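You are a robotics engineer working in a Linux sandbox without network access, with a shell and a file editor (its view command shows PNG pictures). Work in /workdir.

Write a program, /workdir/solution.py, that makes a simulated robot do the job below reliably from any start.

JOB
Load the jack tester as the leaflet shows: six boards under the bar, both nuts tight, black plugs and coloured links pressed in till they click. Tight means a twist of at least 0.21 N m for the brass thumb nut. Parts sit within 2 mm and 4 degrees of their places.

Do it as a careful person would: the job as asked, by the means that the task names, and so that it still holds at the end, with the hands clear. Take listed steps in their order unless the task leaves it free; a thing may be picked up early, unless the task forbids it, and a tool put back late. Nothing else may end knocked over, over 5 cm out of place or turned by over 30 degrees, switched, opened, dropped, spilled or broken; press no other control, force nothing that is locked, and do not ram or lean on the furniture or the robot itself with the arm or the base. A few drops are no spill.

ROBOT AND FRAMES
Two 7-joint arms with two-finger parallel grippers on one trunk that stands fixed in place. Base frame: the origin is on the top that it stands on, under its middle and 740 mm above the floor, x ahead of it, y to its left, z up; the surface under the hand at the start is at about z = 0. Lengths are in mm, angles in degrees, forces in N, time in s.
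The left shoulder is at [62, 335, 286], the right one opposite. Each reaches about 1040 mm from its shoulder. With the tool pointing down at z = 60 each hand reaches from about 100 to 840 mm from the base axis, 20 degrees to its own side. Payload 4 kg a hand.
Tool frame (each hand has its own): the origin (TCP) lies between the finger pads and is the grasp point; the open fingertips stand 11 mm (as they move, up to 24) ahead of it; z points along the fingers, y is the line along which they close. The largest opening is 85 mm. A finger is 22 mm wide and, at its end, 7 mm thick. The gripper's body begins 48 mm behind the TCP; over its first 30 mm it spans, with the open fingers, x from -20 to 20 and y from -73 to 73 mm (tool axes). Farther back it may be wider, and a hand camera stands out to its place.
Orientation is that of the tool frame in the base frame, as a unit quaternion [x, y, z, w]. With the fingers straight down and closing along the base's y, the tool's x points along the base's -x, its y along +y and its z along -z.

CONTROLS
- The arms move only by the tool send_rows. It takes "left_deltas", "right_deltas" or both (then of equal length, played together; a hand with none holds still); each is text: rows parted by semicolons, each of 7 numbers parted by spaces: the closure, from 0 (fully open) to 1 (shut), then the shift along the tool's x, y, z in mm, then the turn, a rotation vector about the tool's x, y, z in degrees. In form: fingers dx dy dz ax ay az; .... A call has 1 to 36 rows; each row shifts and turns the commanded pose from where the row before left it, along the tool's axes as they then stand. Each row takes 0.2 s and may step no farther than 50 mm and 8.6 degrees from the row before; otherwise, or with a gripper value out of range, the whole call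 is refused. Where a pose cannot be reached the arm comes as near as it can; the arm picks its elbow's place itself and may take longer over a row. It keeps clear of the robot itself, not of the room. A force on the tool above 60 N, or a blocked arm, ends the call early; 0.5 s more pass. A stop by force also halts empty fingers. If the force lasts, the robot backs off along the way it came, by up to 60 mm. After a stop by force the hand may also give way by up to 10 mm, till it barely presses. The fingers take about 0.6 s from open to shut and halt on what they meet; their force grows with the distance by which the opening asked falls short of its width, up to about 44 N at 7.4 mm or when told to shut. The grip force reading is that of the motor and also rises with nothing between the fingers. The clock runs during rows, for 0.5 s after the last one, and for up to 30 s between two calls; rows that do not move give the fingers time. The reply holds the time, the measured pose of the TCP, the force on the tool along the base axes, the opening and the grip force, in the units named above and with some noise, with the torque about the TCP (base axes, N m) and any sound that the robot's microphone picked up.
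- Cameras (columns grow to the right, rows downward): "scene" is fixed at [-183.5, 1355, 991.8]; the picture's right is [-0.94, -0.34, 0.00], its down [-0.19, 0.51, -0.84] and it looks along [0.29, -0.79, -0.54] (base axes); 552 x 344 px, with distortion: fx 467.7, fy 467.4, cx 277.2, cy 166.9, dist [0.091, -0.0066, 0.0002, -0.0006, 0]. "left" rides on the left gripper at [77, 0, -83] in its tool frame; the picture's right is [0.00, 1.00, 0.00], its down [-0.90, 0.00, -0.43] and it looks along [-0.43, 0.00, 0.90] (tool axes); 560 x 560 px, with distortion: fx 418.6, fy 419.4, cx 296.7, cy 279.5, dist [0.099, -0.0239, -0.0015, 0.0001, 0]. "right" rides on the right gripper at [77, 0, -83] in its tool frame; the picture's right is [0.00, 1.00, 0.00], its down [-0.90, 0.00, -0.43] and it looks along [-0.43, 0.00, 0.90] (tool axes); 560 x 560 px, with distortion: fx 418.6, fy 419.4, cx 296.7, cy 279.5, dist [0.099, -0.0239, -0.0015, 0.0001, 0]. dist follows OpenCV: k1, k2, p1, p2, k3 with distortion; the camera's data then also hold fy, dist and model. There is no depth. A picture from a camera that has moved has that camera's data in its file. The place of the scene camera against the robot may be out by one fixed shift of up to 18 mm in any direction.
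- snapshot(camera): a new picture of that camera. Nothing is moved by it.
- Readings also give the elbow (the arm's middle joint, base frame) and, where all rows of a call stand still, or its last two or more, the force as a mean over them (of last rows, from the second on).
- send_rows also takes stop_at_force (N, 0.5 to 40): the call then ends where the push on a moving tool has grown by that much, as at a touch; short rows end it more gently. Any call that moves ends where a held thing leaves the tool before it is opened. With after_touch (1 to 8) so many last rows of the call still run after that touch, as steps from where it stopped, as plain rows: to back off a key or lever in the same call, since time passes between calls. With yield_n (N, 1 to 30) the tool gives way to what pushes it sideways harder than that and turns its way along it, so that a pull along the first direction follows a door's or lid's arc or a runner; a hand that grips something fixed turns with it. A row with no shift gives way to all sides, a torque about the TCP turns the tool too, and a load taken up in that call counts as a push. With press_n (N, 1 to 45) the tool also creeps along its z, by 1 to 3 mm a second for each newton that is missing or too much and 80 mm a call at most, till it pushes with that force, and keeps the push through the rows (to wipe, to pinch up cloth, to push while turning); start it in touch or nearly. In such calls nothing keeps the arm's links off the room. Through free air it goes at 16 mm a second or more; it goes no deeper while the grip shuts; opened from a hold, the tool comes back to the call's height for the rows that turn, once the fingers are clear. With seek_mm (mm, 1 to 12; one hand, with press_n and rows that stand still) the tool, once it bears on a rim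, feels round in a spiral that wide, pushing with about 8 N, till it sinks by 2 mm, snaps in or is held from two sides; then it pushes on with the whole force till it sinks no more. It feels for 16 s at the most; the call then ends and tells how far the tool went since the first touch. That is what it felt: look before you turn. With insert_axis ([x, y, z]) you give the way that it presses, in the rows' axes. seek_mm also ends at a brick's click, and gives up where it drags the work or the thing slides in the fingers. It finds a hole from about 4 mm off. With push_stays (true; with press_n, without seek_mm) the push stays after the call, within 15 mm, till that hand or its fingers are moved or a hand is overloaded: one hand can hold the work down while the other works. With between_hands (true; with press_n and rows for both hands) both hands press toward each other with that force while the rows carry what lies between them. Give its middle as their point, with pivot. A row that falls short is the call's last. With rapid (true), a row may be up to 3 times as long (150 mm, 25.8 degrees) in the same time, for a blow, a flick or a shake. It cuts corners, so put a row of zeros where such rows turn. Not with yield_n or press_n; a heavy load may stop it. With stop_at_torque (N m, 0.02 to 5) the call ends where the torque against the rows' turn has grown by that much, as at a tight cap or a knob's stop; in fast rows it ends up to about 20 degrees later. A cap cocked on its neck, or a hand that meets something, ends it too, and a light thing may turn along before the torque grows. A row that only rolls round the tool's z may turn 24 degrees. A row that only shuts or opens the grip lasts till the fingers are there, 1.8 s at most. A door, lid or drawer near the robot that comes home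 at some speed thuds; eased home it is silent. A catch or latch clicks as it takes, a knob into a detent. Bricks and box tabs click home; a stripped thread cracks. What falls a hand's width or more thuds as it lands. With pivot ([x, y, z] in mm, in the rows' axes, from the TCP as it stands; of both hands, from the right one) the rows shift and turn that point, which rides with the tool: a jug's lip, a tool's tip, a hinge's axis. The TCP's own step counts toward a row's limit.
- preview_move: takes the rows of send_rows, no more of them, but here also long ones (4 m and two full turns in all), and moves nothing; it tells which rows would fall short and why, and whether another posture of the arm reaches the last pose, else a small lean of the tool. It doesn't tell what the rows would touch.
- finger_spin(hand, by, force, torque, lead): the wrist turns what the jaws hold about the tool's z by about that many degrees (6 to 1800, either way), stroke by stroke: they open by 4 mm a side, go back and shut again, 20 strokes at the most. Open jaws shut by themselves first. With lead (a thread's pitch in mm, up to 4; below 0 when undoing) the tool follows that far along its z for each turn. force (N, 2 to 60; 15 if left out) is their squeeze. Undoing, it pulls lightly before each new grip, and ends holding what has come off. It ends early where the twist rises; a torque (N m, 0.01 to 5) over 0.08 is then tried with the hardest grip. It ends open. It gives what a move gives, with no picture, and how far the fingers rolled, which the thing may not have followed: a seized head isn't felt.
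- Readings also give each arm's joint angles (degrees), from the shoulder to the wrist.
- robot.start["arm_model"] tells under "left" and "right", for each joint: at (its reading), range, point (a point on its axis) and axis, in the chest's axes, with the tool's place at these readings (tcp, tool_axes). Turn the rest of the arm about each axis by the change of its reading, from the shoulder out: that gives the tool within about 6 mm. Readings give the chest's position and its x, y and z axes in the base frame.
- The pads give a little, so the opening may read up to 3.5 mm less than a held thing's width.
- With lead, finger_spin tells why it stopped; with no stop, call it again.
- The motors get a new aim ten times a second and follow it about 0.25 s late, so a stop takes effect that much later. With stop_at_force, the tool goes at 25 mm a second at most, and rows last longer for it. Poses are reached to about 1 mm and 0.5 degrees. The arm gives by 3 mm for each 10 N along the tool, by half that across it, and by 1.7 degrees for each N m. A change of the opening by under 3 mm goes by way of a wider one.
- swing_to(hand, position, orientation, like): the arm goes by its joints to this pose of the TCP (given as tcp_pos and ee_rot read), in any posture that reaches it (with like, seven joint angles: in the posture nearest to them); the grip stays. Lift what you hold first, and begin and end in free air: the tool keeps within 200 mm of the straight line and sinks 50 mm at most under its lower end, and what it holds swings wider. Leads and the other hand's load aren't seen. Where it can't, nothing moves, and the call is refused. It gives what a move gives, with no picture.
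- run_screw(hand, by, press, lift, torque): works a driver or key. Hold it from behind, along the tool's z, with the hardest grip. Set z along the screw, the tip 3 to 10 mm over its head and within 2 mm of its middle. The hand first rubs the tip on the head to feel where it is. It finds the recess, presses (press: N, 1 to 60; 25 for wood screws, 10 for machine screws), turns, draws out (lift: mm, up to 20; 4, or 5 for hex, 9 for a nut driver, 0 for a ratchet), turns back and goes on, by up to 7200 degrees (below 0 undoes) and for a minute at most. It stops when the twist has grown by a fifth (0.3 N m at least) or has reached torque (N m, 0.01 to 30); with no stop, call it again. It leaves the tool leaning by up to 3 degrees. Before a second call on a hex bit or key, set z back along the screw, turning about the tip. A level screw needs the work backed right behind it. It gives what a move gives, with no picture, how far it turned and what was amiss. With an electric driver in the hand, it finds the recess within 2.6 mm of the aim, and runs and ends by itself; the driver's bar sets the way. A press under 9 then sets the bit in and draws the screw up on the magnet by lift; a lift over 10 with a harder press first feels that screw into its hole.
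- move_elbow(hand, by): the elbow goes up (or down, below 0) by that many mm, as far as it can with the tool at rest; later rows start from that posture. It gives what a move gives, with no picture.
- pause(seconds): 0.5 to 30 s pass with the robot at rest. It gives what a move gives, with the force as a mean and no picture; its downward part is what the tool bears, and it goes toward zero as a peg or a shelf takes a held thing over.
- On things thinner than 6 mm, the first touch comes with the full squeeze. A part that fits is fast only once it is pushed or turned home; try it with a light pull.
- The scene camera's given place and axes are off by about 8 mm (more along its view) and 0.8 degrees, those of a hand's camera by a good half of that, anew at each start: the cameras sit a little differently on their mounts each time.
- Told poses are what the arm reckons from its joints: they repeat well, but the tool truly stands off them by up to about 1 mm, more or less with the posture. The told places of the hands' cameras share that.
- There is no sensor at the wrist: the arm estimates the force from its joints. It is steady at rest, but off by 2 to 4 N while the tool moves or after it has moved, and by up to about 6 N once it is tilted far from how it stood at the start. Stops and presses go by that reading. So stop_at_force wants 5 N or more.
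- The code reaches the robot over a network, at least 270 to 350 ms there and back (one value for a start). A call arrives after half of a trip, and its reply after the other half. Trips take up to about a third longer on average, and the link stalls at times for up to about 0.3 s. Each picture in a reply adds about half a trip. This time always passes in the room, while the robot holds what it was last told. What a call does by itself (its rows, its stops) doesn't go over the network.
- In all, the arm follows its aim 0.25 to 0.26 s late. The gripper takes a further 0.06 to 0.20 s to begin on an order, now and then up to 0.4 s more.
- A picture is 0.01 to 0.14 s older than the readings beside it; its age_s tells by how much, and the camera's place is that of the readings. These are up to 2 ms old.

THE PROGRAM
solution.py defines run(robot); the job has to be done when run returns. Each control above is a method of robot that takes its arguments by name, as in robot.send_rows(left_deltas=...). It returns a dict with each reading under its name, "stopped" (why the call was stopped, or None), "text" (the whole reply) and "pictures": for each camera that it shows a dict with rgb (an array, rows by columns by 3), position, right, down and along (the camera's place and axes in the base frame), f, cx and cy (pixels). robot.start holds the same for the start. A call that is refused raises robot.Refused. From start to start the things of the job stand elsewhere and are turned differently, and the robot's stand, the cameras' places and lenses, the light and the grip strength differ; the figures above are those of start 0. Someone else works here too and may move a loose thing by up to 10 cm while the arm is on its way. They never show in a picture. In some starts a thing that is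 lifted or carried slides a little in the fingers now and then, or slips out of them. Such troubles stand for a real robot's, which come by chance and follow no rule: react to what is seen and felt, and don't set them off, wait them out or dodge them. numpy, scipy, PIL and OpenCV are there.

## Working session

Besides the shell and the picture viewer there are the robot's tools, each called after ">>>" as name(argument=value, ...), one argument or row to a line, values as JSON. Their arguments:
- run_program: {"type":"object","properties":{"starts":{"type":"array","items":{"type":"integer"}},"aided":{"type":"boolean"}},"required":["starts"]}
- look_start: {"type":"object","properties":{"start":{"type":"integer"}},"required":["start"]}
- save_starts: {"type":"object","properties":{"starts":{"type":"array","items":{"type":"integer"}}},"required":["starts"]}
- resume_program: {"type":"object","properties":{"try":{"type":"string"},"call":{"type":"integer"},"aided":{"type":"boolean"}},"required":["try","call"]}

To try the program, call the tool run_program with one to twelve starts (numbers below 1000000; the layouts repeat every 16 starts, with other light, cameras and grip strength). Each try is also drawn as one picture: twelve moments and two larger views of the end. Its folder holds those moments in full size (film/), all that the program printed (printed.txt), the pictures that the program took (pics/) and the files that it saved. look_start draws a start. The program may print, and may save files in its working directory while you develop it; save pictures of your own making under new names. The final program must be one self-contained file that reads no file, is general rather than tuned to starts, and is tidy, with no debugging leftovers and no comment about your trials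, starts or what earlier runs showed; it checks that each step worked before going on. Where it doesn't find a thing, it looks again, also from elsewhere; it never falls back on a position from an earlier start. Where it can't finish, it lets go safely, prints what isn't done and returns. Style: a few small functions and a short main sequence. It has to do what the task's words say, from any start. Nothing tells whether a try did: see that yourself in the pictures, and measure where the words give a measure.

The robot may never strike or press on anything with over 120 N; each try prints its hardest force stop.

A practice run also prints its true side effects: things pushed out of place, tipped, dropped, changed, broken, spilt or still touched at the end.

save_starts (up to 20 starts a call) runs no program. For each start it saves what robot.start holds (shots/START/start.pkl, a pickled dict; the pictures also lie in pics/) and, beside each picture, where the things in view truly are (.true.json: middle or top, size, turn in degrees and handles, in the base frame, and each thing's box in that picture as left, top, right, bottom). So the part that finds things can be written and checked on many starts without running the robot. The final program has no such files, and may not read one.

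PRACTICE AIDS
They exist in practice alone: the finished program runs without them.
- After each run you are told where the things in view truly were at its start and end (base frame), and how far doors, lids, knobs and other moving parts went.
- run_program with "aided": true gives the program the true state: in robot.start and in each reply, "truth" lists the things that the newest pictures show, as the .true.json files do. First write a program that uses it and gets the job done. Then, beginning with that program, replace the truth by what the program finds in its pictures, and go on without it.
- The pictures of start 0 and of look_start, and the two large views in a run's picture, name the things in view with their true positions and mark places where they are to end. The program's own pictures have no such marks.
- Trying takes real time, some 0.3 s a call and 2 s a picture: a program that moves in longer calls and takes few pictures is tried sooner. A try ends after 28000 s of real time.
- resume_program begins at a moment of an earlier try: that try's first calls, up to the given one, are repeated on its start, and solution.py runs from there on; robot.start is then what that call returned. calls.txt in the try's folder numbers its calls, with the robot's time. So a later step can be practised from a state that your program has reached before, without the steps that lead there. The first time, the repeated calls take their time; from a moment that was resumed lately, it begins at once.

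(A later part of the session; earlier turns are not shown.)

```bash
cd /workdir && ls dev dev/src runs | head -100 && cat dev/build.sh && cat dev/src/10_geometry.py dev/src/20_models.py
```

```text
dev:
__pycache__
ba0.py
base.py
build.sh
core.py
kin.py
meas.py
mo.py
mont.py
src
t_mast.py
t_room.py
x_log.py
x_survey.py

dev/src:
10_geometry.py
20_models.py
30_arm.py
40_view.py
60_cell.py

runs:
002_start0
003_start1
004_start1
005_start12
005_start14
006_start14
007_start0
007_start10
007_start11
007_start12
007_start13
007_start14
007_start15
007_start2
007_start3
007_start4
007_start7
007_start9
#!/bin/bash
# build.sh [extra ...]: core.py = the sources; solution.py = the sources + extras
cd /workdir; python3 - "$@" <<'P'
import glob,sys
s='\n\n\n'.join(open(f).read().strip('\n') for f in sorted(glob.glob('dev/src/*.py')))+'\n'
open('dev/core.py','w').write(s)
for f in sys.argv[1:]: s+='\n\n'+open(f).read()
compile(s,'solution.py','exec'); open('solution.py','w').write(s)
P
"""Load the jack tester: six boards, the clamp bar, two thumb nuts, six test plugs, three links.

The hand cameras are calibrated on the tester. Parts are found by fitting their shapes to the
pictures, and every grip is planned against a model of the bench. Lengths are in mm, angles in
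degrees, forces in N. A frame is a 4 x 4 matrix; most helpers also take stacks of frames.
"""
from dataclasses import dataclass, field
from functools import lru_cache
from itertools import product

import cv2
import numpy as np
from numpy.linalg import inv, norm
from scipy.spatial import ConvexHull
from scipy.spatial.transform import Rotation

X, Y, Z = np.eye(3)


class Setback(Exception):
    """A step did not work out."""


# ---------------------------------------------------------------- geometry

def frame(at=(0, 0, 0), turn=(0, 0, 0)):
    """The frame at a place, turned by a rotation vector."""
    at, turn = np.broadcast_arrays(np.asarray(at, float), np.asarray(turn, float))
    T = np.tile(np.eye(4), at.shape[:-1] + (1, 1))
    axes = Rotation.from_rotvec(np.radians(turn).reshape(-1, 3)).as_matrix()
    T[..., :3, :3], T[..., :3, 3] = axes.reshape(at.shape + (3,)), at
    return T


def turned(axis, angle):
    return frame(turn=np.multiply.outer(angle, axis))


def moved(T, shift=(0, 0, 0), turn=(0, 0, 0)):
    """T shifted, and turned about its own origin, along the outer axes."""
    return frame(T[..., :3, 3] + shift, turn) @ frame(-T[..., :3, 3]) @ T


def offset(A, B):
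    """The shift and the turn that take A to B, as moved() wants them."""
    turn = Rotation.from_matrix(B[:3, :3] @ A[:3, :3].T).as_rotvec(degrees=True)
    return B[:3, 3] - A[:3, 3], turn


def combined(*stacks):
    """Every product of one frame from each stack."""
    result = np.eye(4)[None]
    for stack in stacks:
        result = (result[:, None] @ np.reshape(stack, (-1, 4, 4))).reshape(-1, 4, 4)
    return result


def carry(T, points):
    """Points given in the frame T, in outer coordinates."""
    return points @ np.swapaxes(T[..., :3, :3], -1, -2) + T[..., None, :3, 3]


def unit(vector):
    return vector / np.maximum(norm(vector, axis=-1, keepdims=True), 1e-9)


def angle_between(a, b):
    return np.degrees(np.arccos(np.clip(np.sum(unit(a) * unit(b), -1), -1, 1)))


class Solid:
    """A convex body of one colour."""

    def __init__(self, points, colour=None, planes=None):
        self.points, self.colour = np.asarray(points, float), colour
        if planes is None:
            planes = np.unique(ConvexHull(self.points).equations.round(5), axis=0)
        self.planes = planes
        self.low, self.high = self.points.min(0), self.points.max(0)

    def at(self, T):
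        return Solid(carry(T, self.points), self.colour, self.planes @ inv(T))

    def distance(self, points):
        return (points @ self.planes[:, :3].T + self.planes[:, 3]).max(-1)


def placed(solids, T):
    return [solid.at(T) for solid in solids]


def prism(corners, z, colour=None):
    return Solid([(x, y, height) for x, y in corners for height in z], colour)


def box(x, y, z, colour=None):
    return prism(product(x, y), z, colour)


def circle(x, y, radius, corners=20):
    angles = np.arange(corners) * 2 * np.pi / corners
    return np.c_[x + radius * np.cos(angles), y + radius * np.sin(angles)]


def rounded_box(x, y, radius, z, colour=None):
    middles = product((x[0] + radius, x[1] - radius), (y[0] + radius, y[1] - radius))
    return prism(np.vstack([circle(*middle, radius, 12) for middle in middles]), z, colour)


def lathed(x, y, profile, colour=None):
    """An upright round body from (radius, height) pairs."""
    corners = 20 if max(profile)[0] > 3 else 12
    return Solid([(*p, z) for radius, z in profile for p in circle(x, y, radius, corners)], colour)


def post(x, y, radius, z, colour=None):
    return lathed(x, y, [(radius, height) for height in z], colour)


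def capsule(a, b, radius):
    ball = 1.08 * radius * unit(np.array([p for p in product((-1, 0, 1), repeat=3) if any(p)]))
    return Solid(np.vstack([ball + a, ball + b]))


def lattice(x, y, z, step):
    """Points that cover the faces of a box."""
    ticks = [np.linspace(a, b, int(np.ceil(abs(b - a) / step)) + 1) for a, b in (x, y, z)]
    points = np.array(list(product(*ticks)))
    return points[((points == points[0]) | (points == points[-1])).any(1)]


def clearance(points, solids, radii=0.0, enough=20.0):
    """For each set of points (or balls) the gap to the nearest solid, at most `enough`."""
    flat = points.reshape(-1, 3)
    radii = np.broadcast_to(radii, points.shape[:-1]).ravel()
    gaps = np.full(len(flat), float(enough))
    if len(flat):
        reach = radii + enough
        low, high = (flat - reach[:, None]).T.copy(), (flat + reach[:, None]).T.copy()
        least, most = low.min(1), high.max(1)
        for solid in solids:
            if (solid.low > most).any() or (solid.high < least).any():
                continue
            near = np.flatnonzero((low[2] < solid.high[2]) & (low[1] < solid.high[1]) & (high[1] > solid.low[1]))
            near = near[(low[0, near] < solid.high[0]) & (high[0, near] > solid.low[0])]
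            gaps[near] = np.minimum(gaps[near], solid.distance(flat[near]) - radii[near])
    return gaps.reshape(points.shape[:-1]).min(-1)


def first_hits(eye, points, solids):
    """Where each ray from the eye enters each solid: 1 is at its point, inf is a miss."""
    planes = np.vstack([solid.planes for solid in solids]).astype(np.float32)
    starts = np.cumsum([0] + [len(solid.planes) for solid in solids[:-1]])
    rate = planes[:, :3] @ (points - eye).T.astype(np.float32)
    rate[rate == 0] = 1e-9
    cut = -(planes[:, :3] @ eye + planes[:, 3]).astype(np.float32)[:, None] / rate
    ends = list(starts[1:]) + [len(planes)]
    entering, leaving = np.where(rate < 0, cut, 0), np.where(rate > 0, cut, np.inf)
    enter = np.array([entering[a:b].max(0) for a, b in zip(starts, ends)])
    leave = np.array([leaving[a:b].min(0) for a, b in zip(starts, ends)])
    return np.where(enter < leave, enter, np.inf).T
# ---------------------------------------------------------------- shapes of the parts and the station
# The tester's frame lies on the bench under its middle, with x toward the link sockets.

DECK = 36.0
JACK_X, JACK_YS, STUD_YS = -18.0, (100, 60, 20, -20, -60, -100), (142, -142)
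SOCKET_X, SOCKET_YS = 45.0, {"blue": -90, "yellow": 0, "red": 90}
STUD_TOP, THREAD_PITCH = 65.0, 1.25


def board_shape():
    return [prism([(-6, -22), (15, -22), (15, 22), (-15, 22), (-15, -13)], (0, 1.4)),
            prism([(-6, -22), (15, -22), (15, 22), (-15, 22), (-15, -13)], (1.4, 1.6), "white"),
            post(0, 7, 9, (1.6, 10), "black"),
            box((-13.3, -8), (2, 12), (1.6, 6.5), "black"),
            box((8, 13.3), (4, 10), (1.6, 5.5), "black"),
            lathed(0, 7, [(5.5, 10), (5.5, 18), (4.5, 19)], "steel"),
            post(0, 7, 1.9, (18.0, 18.1), "hole")]


def bar_shape():
    holes = [(x, 6.3) for x in JACK_YS] + [(x, 4.6) for x in STUD_YS]
    return [rounded_box((-156, 156), (-13, 13), 3, (-3.8, 3.8))] + [
        solid for side in (1, -1) for solid in
        [rounded_box((-156, 156), (-13, 13), 3, (3.8 * side, 4 * side), "steel")]
        + [post(x, 0, radius, (4 * side, 4.05 * side), "hole") for x, radius in holes]]


def nut_shape():
    return [post(0, 0, 13.7, (-7.5, 7.5), "brass")] + [
        post(0, 0, 4.2, (7.5 * side, 7.55 * side), "hole") for side in (1, -1)]


def plug_shape():
    return [lathed(0, 0, [(6.5, -3), (6.5, 20), (5.3, 21.5)], "black"),
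            post(0, 0, 6.5, (-8, -3), "steel"),
            lathed(0, 0, [(0.7, -21.5), (1.75, -19.5), (1.75, -8)], "brass")]


def link_shape(colour):
    return [rounded_box((-16.5, 16.5), (-6.5, 6.5), 4, (-4.5, 19.3), colour)] + [
        lathed(x, 0, [(1.2, -19.5), (2, -18), (2, -4.5)], "pin") for x in (-9.5, 9.5)]


def nest_shape():
    """The orange frame with its pockets, and the sockets: what the tester is located by."""
    z = (DECK, DECK + 3)
    ribs = [(-127, -115.4), (115.4, 127)] + [(y + 15.4, y + 24.6) for y in JACK_YS[1:]]
    solids = [box(x, (-127, 127), z, "orange") for x in ((-56, -47.4), (-2.6, 6))]
    solids += [box((-50, 0), y, z, "orange") for y in ribs]
    solids += [prism([(-49, y + 4.6), (-49, y + 17), (-36.6, y + 17)], z, "orange") for y in JACK_YS]
    return solids + [post(SOCKET_X, y + side, 7.4, (DECK, DECK + 2), colour)
                     for colour, y in SOCKET_YS.items() for side in (-9.5, 9.5)]


def fixture_shapes():
    """The tester and the holders that are screwed down round it."""
    solids = [box((-75, 75), (-160, 160), (0, DECK)),
              box((-94, 104), (195, 320), (0, 6)),
              box((-94, 104), (-323, -198), (0, 17)),
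              box((117, 163), (-147, 147), (0, 5)),
              box((-84, 84), (-546, -367), (0, 12))]
    solids += [box((123, 157), (y - 5, y + 5), (5, 17)) for y in (-121, 121)]
    solids += [post(77, y, 3.5, (17, 26)) for y in (-234, -286)]
    for y in STUD_YS:
        solids += [post(JACK_X, y, 9, (DECK, DECK + 10)), post(JACK_X, y, 4, (DECK + 10, STUD_TOP))]
    return solids


def easel(x, y):
    """The room taken by a leaflet that leans back from a foot line at x."""
    return Solid([(x + back, side, z) for side in y for back, z in ((0, 0), (155, 270), (260, 270), (260, 0))])


def neighbour_shapes():
    """The walls, and the other kits on both sides, all to be left alone."""
    solids = [post(x, y, 8, (12, top)) for x, top in ((55, 22), (0, 22), (-55, 38)) for y in (-392, -434, -476, -518)]
    return solids + [box((-4, 14), (-392, -366), (12, 24)), post(0, -518, 10, (12, 36)),
                     box((112, 178), (-664, -496), (0, 36)), box((-74, 26), (-782, -576), (0, 24)),
                     box((-90, 180), (-1050, -690), (0, 60)), easel(208, (-900, -460)),
                     box((-200, 440), (630, 1500), (0, 170)), easel(150, (630, 1500)),
                     box((435, 600), (-1500, 1500), (0, 1500)), box((-900, 600), (-1500, -1290), (0, 1500))]


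BENCH = box((-900, 1500), (-2000, 2000), (-50, 0))
MAST = [post(0, 0, 48, (0, 62)), box((-110, 64), (-28, 34), (55, 92)), capsule((0, 0, 90), (-150, 0, 760), 28)]
```

```bash
cd /workdir && cat dev/src/30_arm.py dev/src/40_view.py dev/src/60_cell.py dev/x_log.py dev/x_survey.py
```

```text
# ---------------------------------------------------------------- the arms

OPEN = 85.0
CAMERA = frame((77, 0, -83), (0, -25.45, 0)) @ turned(Z, 90)
SWIVELS = np.repeat([0, -25, 25, -50, 50, -80, 80], 2)
FLIPS = np.tile([1, -1], len(SWIVELS) // 2)


def tip_reach(gap):
    """How far the fingertips stand ahead of the TCP at an opening."""
    return np.sqrt(57.15 ** 2 - (gap / 2 - 6) ** 2) - 32.9


def closure(gap):
    return float(np.interp(gap, (0, 8.4, 17.2, 30, 42, 64.4, 85), (1, 0.9, 0.8, 0.65, 0.5, 0.25, 0)))


def finger_boxes(gap):
    """Pad, backing and knuckle of each finger as (x, y, z) ranges in the tool frame."""
    half, tip = gap / 2, tip_reach(gap)
    one = [((-11, 11), (half, half + 7), (tip - 38, tip)),
           ((-8, 8), (half + 7, half + 13.5), (tip - 38, tip - 4)),
           ((-19, 19), (half, half + 13), (tip - 52, tip - 38)),
           ((-14, 14), (half + 13, half + 31), (tip - 54, tip - 42))]
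    return [(x, (side * y[0], side * y[1]), z) for side in (1, -1) for x, y, z in one]


@lru_cache(maxsize=None)
def finger_solids(gap):
    half, tip = gap / 2, tip_reach(gap)
    linkage = [(half, tip - 45), (half + 32, tip - 45), (68, -70), (66, -92), (6, -92)]
    return [box(*ranges) for ranges in finger_boxes(gap)] + [
        Solid([(x, side * y, z) for x in (-20, 20) for y, z in linkage]) for side in (1, -1)]


@lru_cache(maxsize=None)
def hand_balls(gap):
    """Middles and radii of balls that cover the gripper and its camera."""
    fingers = np.vstack([lattice(*ranges, 7.5 if n % 4 < 2 else 13) for n, ranges in enumerate(finger_boxes(gap))])
    groups = [(fingers, 0),
              (lattice((-9, 9), (-56 - gap / 10, 56 + gap / 10), (-80, -59), 19), 13),
              (lattice((72, 91), (-7, 7), (-106, -91), 20), 13),
              (lattice((-48, -38), (-14, 14), (-110, -91), 20), 13),
              (lattice((50, 72), (-36, 36), (-156, -154), 24), 20),
              (np.outer((-118, -145, -175), Z), 43)]
    return (np.vstack([points for points, _ in groups]),
            np.concatenate([np.full(len(points), float(radius)) for points, radius in groups]))


def hand_clearance(tools, gap, solids, enough=20.0):
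    points, radii = hand_balls(round(gap))
    return clearance(carry(tools, points), solids, radii, enough)


def plane_turn(angle, i, j):
    """Rotation matrices that turn axis i toward axis j by angles in radians."""
    R = np.tile(np.eye(3), np.shape(angle) + (1, 1))
    R[..., i, i] = R[..., j, j] = np.cos(angle)
    R[..., j, i] = np.sin(angle)
    R[..., i, j] = -R[..., j, i]
    return R


def roll_and_bend(roll, bend):
    return plane_turn(roll, 0, 1) @ plane_turn(bend, 2, 0)


class Chain:
    """Kinematics of one arm, whose joints roll and bend in turn."""
    RADII = np.array([52, 52, 52, 55, 48, 46, 46, 48, 45, 44])

    def __init__(self, model, chest):
        points = np.array(model["point"] + [model["tcp"]]) + chest
        axes, tool = unit(np.array(model["axis"])), np.array(model["tool_axes"]).T
        for n, reading in enumerate(model["at"]):
            back = turned(axes[n], -reading)[:3, :3]
            points[n + 1:] = (points[n + 1:] - points[n]) @ back.T + points[n]
            axes[n + 1:], tool = axes[n + 1:] @ back.T, back @ tool
        self.signs, self.limits, self.tool_axes = np.sign(axes.sum(1)), np.array(model["range"]), tool.round()
        self.shoulder = np.r_[points[0, :2], points[1, 2]]
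        self.upper = np.array([0, points[2, 1] - points[0, 1], points[3, 2] - points[1, 2]])
        self.fore = np.array([0, points[5, 1] - points[2, 1], points[5, 2] - points[3, 2]])
        self.hand = points[7, 2] - points[5, 2]

    def forward(self, joints):
        """The tool frame, the elbow and the wrist."""
        t = np.moveaxis(np.radians(joints * self.signs), -1, 0)
        upper = roll_and_bend(t[0], t[1])
        fore = upper @ roll_and_bend(t[2], t[3])
        elbow = self.shoulder + upper @ self.upper
        wrist = elbow + fore @ self.fore
        tool = np.tile(np.eye(4), t.shape[1:] + (1, 1))
        tool[..., :3, :3] = fore @ roll_and_bend(t[4], t[5]) @ plane_turn(t[6], 0, 1) @ self.tool_axes
        tool[..., :3, 3] = wrist + tool[..., :3, 2] * self.hand
        return tool, elbow, wrist

    def inverse(self, tool, swivel=SWIVELS, flip=FLIPS):
        """Joint angles for each swivel of the upper arm and flip of the wrist; NaN out of reach."""
        tool = tool[..., None, :, :]
        w = tool[..., :3, 3] - tool[..., :3, 2] * self.hand - self.shoulder
        (_, ay, az), (_, by, bz) = self.upper, self.fore
        t3 = np.radians(swivel) * self.signs[2]
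        cos3, sin3 = np.cos(t3), np.sin(t3)
        rest = (np.sum(w * w, -1) - self.upper @ self.upper - self.fore @ self.fore) / 2 - ay * by * cos3
        with np.errstate(invalid="ignore"):
            t4 = np.arctan2(ay * sin3, az) + np.arccos(rest / (bz * np.hypot(az, ay * sin3)))
            vx, vy = bz * np.sin(t4) * cos3 - by * sin3, ay + by * cos3 + bz * np.sin(t4) * sin3
            out = np.sqrt(w[..., 0] ** 2 + w[..., 1] ** 2 - vy ** 2)
        t2 = np.arctan2(out, w[..., 2]) - np.arctan2(vx, az + bz * np.cos(t4))
        t1 = np.arctan2(w[..., 1], w[..., 0]) - np.arctan2(vy, out)
        t3 = np.broadcast_to(t3, t4.shape)
        M = np.swapaxes(roll_and_bend(t1, t2) @ roll_and_bend(t3, t4), -1, -2) @ tool[..., :3, :3] @ self.tool_axes.T
        t5 = np.arctan2(flip * M[..., 1, 2], flip * M[..., 0, 2])
        t6 = flip * np.arccos(np.clip(M[..., 2, 2], -1, 1))
        t7 = np.arctan2(flip * M[..., 2, 1], -flip * M[..., 2, 0])
        return (np.degrees(np.stack([t1, t2, t3, t4, t5, t6, t7], -1)) * self.signs + 180) % 360 - 180

    def like(self, joints, tool):
        """Joint angles for another tool frame in the same kind of posture."""
        flip = 1 if joints[5] * self.signs[5] >= 0 else -1
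        return self.inverse(tool, joints[2:3], np.array([flip]))[..., 0, :]

    def strain(self, joints):
        """A cost for awkward postures, infinite beyond the joints' ranges."""
        room = np.nan_to_num(np.minimum(joints - self.limits[:, 0], self.limits[:, 1] - joints), nan=-1)
        cost = np.maximum(0, 1 - room / (15, 15, 15, 6, 20, 12, 20)).sum(-1) * 2 + np.abs(joints[..., 2]) / 60
        cost += np.clip(1 - joints[..., 5] * self.signs[5] / 15, 0, 1) + np.maximum(0, 3 - joints[..., 3] / 12)
        return np.where(room.min(-1) > 1, cost, np.inf)

    def stroke_strain(self, start, end):
        """Postures at the start of a short straight stroke, and the cost of making it in each."""
        first, last = self.inverse(start), self.inverse(end)
        jump = np.nan_to_num(np.abs(first - last).max(-1))
        cost = np.maximum(self.strain(first), self.strain(last)) + jump / 60
        return first, np.where(jump < 70, cost, np.inf)

    def balls(self, joints):
        """Middles of balls, with RADII, that cover the arm from mid upper arm to the gripper."""
        tool, elbow, wrist = self.forward(joints)
        middles = [self.shoulder + (elbow - self.shoulder) * k for k in (0.4, 0.6, 0.8, 1)]
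        middles += [elbow + (wrist - elbow) * k for k in (0.25, 0.5, 0.75, 1)]
        return np.stack(middles + [wrist + tool[..., :3, 2] * k for k in (50, 100)], -2)


def rows_along(path, grip):
    """Rows that lead from each frame of a path to the next."""
    steps = inv(path[:-1]) @ path[1:]
    turns = Rotation.from_matrix(steps[:, :3, :3]).as_rotvec(degrees=True)
    return np.c_[np.full(len(steps), grip), steps[:, :3, 3], turns]


def straight(start, end, step):
    shift, turn = offset(start, end)
    count = int(max(norm(shift) / step, norm(turn) / 8.4)) + 1
    share = np.linspace(0, 1, count + 1)[:, None]
    return moved(start, share * shift, share * turn)


class Arm:
    """One arm with its gripper and camera."""

    def __init__(self, robot, side, readings):
        self.robot, self.side, self.readings = robot, side, readings
        self.chain = Chain(robot.start["arm_model"][side], robot.start["chest position"])
        x, y, z = self.chain.shoulder
        self.column = [post(x, y, 48, (0, 170)), box((x - 58, x), (y - 25, y + 25), (0, 100)),
                       capsule((x, y, 220), (x, y, z), 66)]
        self.parked = np.array([np.sign(y) * 80, -3, 0, 112, 0, 71, 0]) * self.chain.signs
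        self.mount = CAMERA
        self.grip = 0.0
        self.load = None

    def read(self, name):
        return np.array(self.readings[f"{self.side}_{name}"], float)

    @property
    def tool(self):
        return frame(self.read("tcp_pos"), Rotation.from_quat(self.read("ee_rot")).as_rotvec(degrees=True))

    @property
    def joints(self):
        return self.read("joint angles")

    @property
    def gap(self):
        return float(np.clip(self.read("finger_gap"), 0, OPEN))

    def solids(self, joints):
        tool, elbow, wrist = self.chain.forward(joints)
        return [capsule(self.chain.shoulder, elbow, 58), capsule(elbow, wrist, 56),
                capsule(wrist, tool[:3, 3] - 100 * tool[:3, 2], 48),
                box((-58, 102), (-48, 48), (-170, -80)).at(tool), box((-21, 21), (-75, 75), (-95, 25)).at(tool)]

    def call(self, control, **arguments):
        try:
            reply = getattr(self.robot, control)(**arguments)
        except self.robot.Refused as refusal:
            raise Setback(f"{control} was refused: {refusal}") from refusal
        self.readings.update(reply)
        return reply

    def play(self, rows, **options):
        for first in range(0, len(rows), 36):
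            text = "; ".join(" ".join(f"{value:.4f}" for value in row) for row in rows[first:first + 36])
            reply = self.call("send_rows", **{f"{self.side}_deltas": text}, **options)
            if reply["stopped"]:
                break
        return reply

    def still(self, count):
        return np.tile([self.grip, 0, 0, 0, 0, 0, 0], (count, 1))

    def glide(self, *goals, step=30.0, settle=1, **options):
        """Go straight from frame to frame."""
        starts = (self.tool,) + goals[:-1]
        rows = [rows_along(straight(a, b, step), self.grip) for a, b in zip(starts, goals)]
        return self.play(np.vstack(rows + [self.still(settle)]), **options)

    def set_gap(self, gap):
        self.grip = closure(gap)
        return self.play(self.still(1))

    def follow(self, path):
        """Lead the tool along a path of joint angles."""
        tools = self.chain.forward(path)[0]
        marks = [0]
        for n in range(1, len(tools) - 1):
            shift, turn = offset(tools[marks[-1]], tools[n + 1])
            if norm(shift) > (30 if self.load else 45) or norm(turn) > 8.2:
                marks.append(n)
        return self.glide(*tools[marks[1:]], tools[-1], step=49)

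    def is_at(self, tool, within=6.0):
        shift, turn = offset(self.tool, tool)
        return norm(shift) < within and norm(turn) < 2.5

    def swing(self, joints):
        tool = self.chain.forward(joints)[0]
        return self.call("swing_to", hand=self.side, position=tool[:3, 3].tolist(), like=joints.tolist(),
                         orientation=Rotation.from_matrix(tool[:3, :3]).as_quat().tolist())
# ---------------------------------------------------------------- pictures

def ramp(value, low, high):
    return np.clip((value - low) / (high - low), 0, 1)


class View:
    """A hand camera's picture, with where it was taken from."""

    def __init__(self, picture, tool, arm, gap, blockers):
        self.rgb, self.arm = picture["rgb"], arm
        self.matrix = np.array([[picture["f"], 0, picture["cx"]],
                                [0, picture.get("fy", picture["f"]), picture["cy"]], [0, 0, 1]])
        self.lens = np.array(picture.get("dist", np.zeros(5)), float)
        axes = np.array([picture["right"], picture["down"], picture["along"]]).T
        self.tool = frame(tool[:3, 3], Rotation.from_matrix(axes @ CAMERA[:3, :3].T).as_rotvec(degrees=True))
        self.blockers = blockers + placed(finger_solids(round(gap)), self.tool)
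        self.maps = {}

    @property
    def camera(self):
        return self.tool @ self.arm.mount

    @property
    def eye(self):
        return self.camera[:3, 3]

    def project(self, points):
        camera = self.camera
        local = (points - camera[:3, 3]) @ camera[:3, :3]
        x, y = (local[..., n] / np.maximum(local[..., 2], 5) for n in (0, 1))
        k1, k2, p1, p2, k3 = self.lens
        r2 = np.minimum(x * x + y * y, 1.3)
        swell = 1 + r2 * (k1 + r2 * (k2 + r2 * k3)) + 2 * (p1 * y.clip(-1, 1) + p2 * x.clip(-1, 1))
        return np.stack([x * swell + p2 * r2, y * swell + p1 * r2], -1) * self.matrix.diagonal()[:2] + self.matrix[:2, 2]

    def on_level(self, pixels, height):
        """The points at a height that these pixels show."""
        flat = cv2.undistortPoints(np.reshape(pixels, (-1, 1, 2)).astype(float), self.matrix, self.lens)[:, 0]
        rays = np.c_[flat, np.ones(len(flat))] @ self.camera[:3, :3].T
        return self.eye + rays * ((height - self.eye[2]) / np.minimum(rays[:, 2], -0.02))[:, None]

    def frames(self, pixels, border=3):
        return ((pixels >= border) & (pixels < np.array(self.rgb.shape[1::-1]) - border)).all(-1)

    def scale(self, point):
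        """Pixels per mm at a point."""
        camera = self.camera
        return self.matrix[0, 0] / max((point - camera[:3, 3]) @ camera[:3, 2], 20)

    def map(self, colour):
        hsv = cv2.cvtColor(self.rgb.astype(np.float32) / 255, cv2.COLOR_RGB2HSV)
        return (np.abs(hsv[..., 0] - 20) < 16) * ramp(hsv[..., 1], 0.1, 0.3)
# ---------------------------------------------------------------- moving about the bench

def raised(chain, joints, height):
    """The posture with the hand lifted by about that much."""
    lifted = chain.like(joints, moved(chain.forward(joints)[0], height * Z))
    if np.isfinite(chain.strain(lifted)) and np.abs(lifted - joints).max() < 60:
        return lifted
    return joints - np.eye(7)[1] * chain.signs[1] * height / 6


def routes(arm, goal):
    """Paths of joint angles to the goal, the most direct first."""
    chain, start = arm.chain, arm.joints

    def through(*stops):
        legs = [np.linspace(a, b, int(np.abs(b - a).max() / 1.5) + 2)[1:] for a, b in zip(stops, stops[1:])]
        return np.vstack([start] + legs)

    yield through(start, goal)
    for height in (40, 90, 160, 260):
        yield through(start, raised(chain, start, height), raised(chain, goal, height), goal)
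    for back, height in product((0, 60), (0, 60, 160)):
        ends = [chain.like(end, chain.forward(end)[0] @ frame(-back * Z)) for end in (start, goal)]
        if np.isfinite(chain.strain(np.array(ends))).all():
            first, last = (raised(chain, end, height) for end in ends)
            high = [np.where(np.isin(np.arange(7), (1, 3)), arm.parked, end) for end in (first, last)]
            yield through(start, first, last, goal)
            yield through(start, first, *high, last, goal)


class Cell:
    """The robot and what is known of the bench."""

    def __init__(self, robot):
        readings = dict(robot.start)
        self.robot = robot
        self.arms = [Arm(robot, side, readings) for side in ("left", "right")]
        self.standing = MAST + [solid for arm in self.arms for solid in arm.column]
        self.fixtures = []
        self.leaflets = [easel(460, (-1500, 1500)), box((690, 900), (-1500, 1500), (0, 1500))]
        self.tester = None
        self.parts = []
        self.views = []

    def other(self, arm):
        return self.arms[arm is self.arms[0]]

    def obstacles(self, without=None):
        loose = [solid for part in self.parts if part is not without for solid in part.solids()]
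        return [BENCH] + self.standing + self.fixtures + self.leaflets + loose

    def room(self, arm, joints, gap, solids, enough=25.0):
        """The clearance of the arm, its hand and its load in each posture."""
        tools = arm.chain.forward(joints)[0]
        gaps = np.minimum(hand_clearance(tools, gap, solids, enough),
                          clearance(arm.chain.balls(joints), solids, Chain.RADII, enough))
        if arm.load:
            points = carry(tools @ arm.load.in_hand, arm.load.kind.points)
            gaps = np.minimum(gaps, clearance(points, solids, 0, enough))
        return gaps

    def route(self, arm, goal, solids):
        best, best_room = None, -np.inf
        for path in routes(arm, goal):
            room = self.room(arm, np.vstack([path[::2], goal]), arm.gap, solids)
            if room.min() > min(room[0], room[-1]) - 1:
                return path
            if room.min() > best_room:
                best, best_room = path, room.min()
        if best_room < 8:
            raise Setback(f"no free way for the {arm.side} arm")
        return best

    def travel(self, arm, goal, make_way=True):
        """Take the arm through free air to a posture; the other arm gives way if it has to."""
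        other, solids = self.other(arm), self.obstacles(arm.load)
        path = self.route(arm, goal, solids + other.solids(other.parked if make_way else other.joints))
        if make_way and self.room(arm, path[::3], arm.gap, other.solids(other.joints), 70).min() < 70:
            self.park(other)
        stopped = arm.follow(path)["stopped"] or ""
        if "force" in stopped or "outside" in stopped:
            raise Setback(f"the {arm.side} arm met something on its way")
        tool = arm.chain.forward(goal)[0]
        if not arm.is_at(tool) or arm.chain.strain(arm.joints) > arm.chain.strain(goal) + 0.8:
            arm.swing(goal)
        if not arm.is_at(tool):
            raise Setback(f"the {arm.side} arm did not arrive")

    def park(self, arm):
        goal = np.r_[arm.parked[:6], np.clip(arm.joints[6], -150, 150)]
        if arm.joints[5] * goal[5] < 0:
            goal[4:6] = np.copysign(155, arm.joints[4]), -goal[5]
        if np.abs(goal - arm.joints).max() > 30:
            self.travel(arm, goal, make_way=False)

    def snap(self, arm):
        picture = self.robot.snapshot(camera=arm.side)["pictures"][arm.side]
        other = self.other(arm)
        view = View(picture, arm.tool, arm, arm.gap, other.solids(other.joints))
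        self.views.append(view)
        return view

    def look(self, target, distance, slant=20, arms=None, apart=()):
        """Picture a place from about that distance and slant, and not from where the `apart` views were."""
        aims = combined(turned(Z, np.arange(0, 360, 30)), turned(Y, 180 - np.arange(10, 61, 10)),
                        turned(Z, np.arange(0, 360, 45)))
        cost = np.abs(angle_between(aims[:, :3, 2], -Z) - slant) / 12
        for view in apart:
            cost += np.maximum(0, 45 - angle_between(aims[:, :3, 2], target - view.eye)) / 8
        solids, options = self.obstacles(), []
        for arm, stretch in product(arms or self.arms, (1, 1.3, 1.7)):
            tools = frame(target) @ aims @ frame(-distance * stretch * Z) @ inv(arm.mount)
            joints = arm.chain.inverse(tools, SWIVELS[:6], FLIPS[:6])
            total = arm.chain.strain(joints) + np.nan_to_num(norm(joints - arm.joints, axis=-1)) / 100
            for n, k in enumerate(total.argmin(1)):
                options.append((total[n, k] + cost[n] + 5 * (stretch - 1), arm, joints[n, k], tools[n]))
        for total, arm, joints, tool in sorted(options, key=lambda option: option[0])[:400]:
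            if not np.isfinite(total) or self.room(arm, joints[None], OPEN, solids)[0] < 22 or tool[2, 3] < 85:
                continue
            if first_hits((tool @ arm.mount)[:3, 3], target[None], self.standing + self.fixtures).min() > 0.97:
                self.travel(arm, joints)
                return self.snap(arm)
        raise Setback("no place to look from")
import pickle as _pk, time as _tm
class _Logged:
    def __init__(s,robot):
        s._r=robot; s.start=robot.start; s.Refused=robot.Refused; s._f=open('trace.txt','w'); s._n=0; s._t=_tm.time(); s._p=open('calls.pkl','wb')
        if 'arm_model' not in s.start: s.start=dict(s.start,arm_model=_pk.load(open('/workdir/shots/0/start.pkl','rb'))['arm_model'])
        _pk.dump({k:v for k,v in s.start.items() if k!='pictures'},s._p)
    def note(s,*a):
        print('      #',*a,file=s._f,flush=True)
    def __getattr__(s,name):
        def f(**k):
            s._n+=1; t=_tm.time()
            try: r=getattr(s._r,name)(**k)
            except s.Refused as e:
                s._n-=1; print(name,'REFUSED',e,file=s._f,flush=True); _pk.dump((name,k,str(e)),s._p); raise
            side=k.get('hand') or k.get('camera') or ('left' if 'left_deltas' in k else 'right')
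            o={a:b for a,b in k.items() if a not in('hand','camera','left_deltas','right_deltas','like','position','orientation')}
            line=f"{s._n} [{t-s._t:.0f}+{_tm.time()-t:.1f}] {name[:5]} {side[0]}"
            if name=='send_rows': line+=f" n={k[side+'_deltas'].count(';')+1}"
            if 'time' in r:
                ex=[l for l in r['text'].split('\n') if not l.startswith(('time','left_','right_','chest','truth')) and 'joints allow' not in l]
                line+=f" {o or ''} t={r['time']} p={r[side+'_tcp_pos']} F={r[side+'_force']} gap={r[side+'_finger_gap']}/{r[side+'_grasp_force']} q={[round(v) for v in r[side+'_joint angles']]} {' | '.join(ex)}"
            print(line.replace(', ',','),file=s._f,flush=True)
            _pk.dump((name,k,r),s._p); s._p.flush()
            return r
        return f
_run=run
def run(robot):
    import builtins
    r=_Logged(robot)
    def pr(*a,**k):
        builtins.print(*a,**k)
        if 'file' not in k: r.note(*a)
    globals()['print']=pr; globals()['note']=r.note
    np.set_printoptions(precision=1,suppress=True,linewidth=200)
    c=_tm.process_time(); _run(r); builtins.print('real %.0f s, cpu %.0f s'%(_tm.time()-r._t,_tm.process_time()-c))
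import pickle, time
def run(robot):
    t0=time.time()
    cell=Cell(robot); log=[]
    snap0=robot.snapshot
    def snap(arm):
        r=snap0(camera=arm.side); picture=r["pictures"][arm.side]; other=cell.other(arm)
        log.append(dict(picture=picture,tool=arm.tool,side=arm.side,gap=arm.gap,other=other.joints,truth=r.get('truth'),tag=tag))
        return View(picture, arm.tool, arm, arm.gap, [])
    cell.snap=snap
    sw=Arm.swing
    def swing(a,j):
        note('swing',a.side,(a.joints-j).round(),j.round()); return sw(a,j)
    Arm.swing=swing
    y=np.mean([a.tool[1,3] for a in cell.arms]); tag='find'
    v=cell.look(np.array([330,y,30]),500,10)
    cs,h=cv2.findContours((v.map('orange')>.5).astype(np.uint8),cv2.RETR_EXTERNAL,cv2.CHAIN_APPROX_NONE)
    for c in cs:
        (x,y),(w,l),a=cv2.minAreaRect(v.on_level(c,39)[:,:2].astype(np.float32))
        if abs(max(w,l)-254)<20 and abs(min(w,l)-62)<15: cell.tester=frame((x+25,y,0))
    note('tester',cell.tester[:3,3].round())
    cell.fixtures=placed(fixture_shapes()+neighbour_shapes(),cell.tester)
    o=cell.tester[:3,3]
    cell.leaflets=placed([Solid([(200+dx,s,z) for s in (-1000,350) for dx,z in ((0,0),(155,270),(275,270),(275,0))])],cell.tester)
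    tag='cal'
    for arm in cell.arms:
        vs=[]
        for k in range(3): vs.append(cell.look(o+(-10,0,45),230,30,[arm],vs))
    tag='survey'
    for x,y in [(-170,380),(110,380),(110,130),(-170,130),(-170,-120),(110,-120),(130,-350),(-170,-370)]:
        try: cell.look(o+(x,y,45),380,15)
        except Setback as e: print(x,y,e)
    note('survey done',time.time()-t0,cell.arms[0].readings['time'])
    seen=[]
    for l in log:
        for t in l['truth']:
            if any(k in t['name'] for k in('jack','bar','thumb','plug')) and not any(norm(np.subtract(t['centre'],s['centre']))<5 for s in seen): seen.append(t)
    odd=[t for t in seen if t['tilt']!=(90 if 'test' in t['name'] else 0)]
    tag='close'
    for t in sorted(odd,key=lambda t:-abs(t['tilt']%90-0))[:3]:
        try:
            v=cell.look(np.array(t['centre'])+(0,0,5),170,20); cell.look(np.array(t['centre'])+(0,0,5),170,30,None,[v])
        except Setback as e: print(t,e)
    pickle.dump(dict(log=log,start={k:v for k,v in robot.start.items() if k!='pictures'}),open('log.pkl','wb'))
    print('n',len(seen),time.time()-t0)
```

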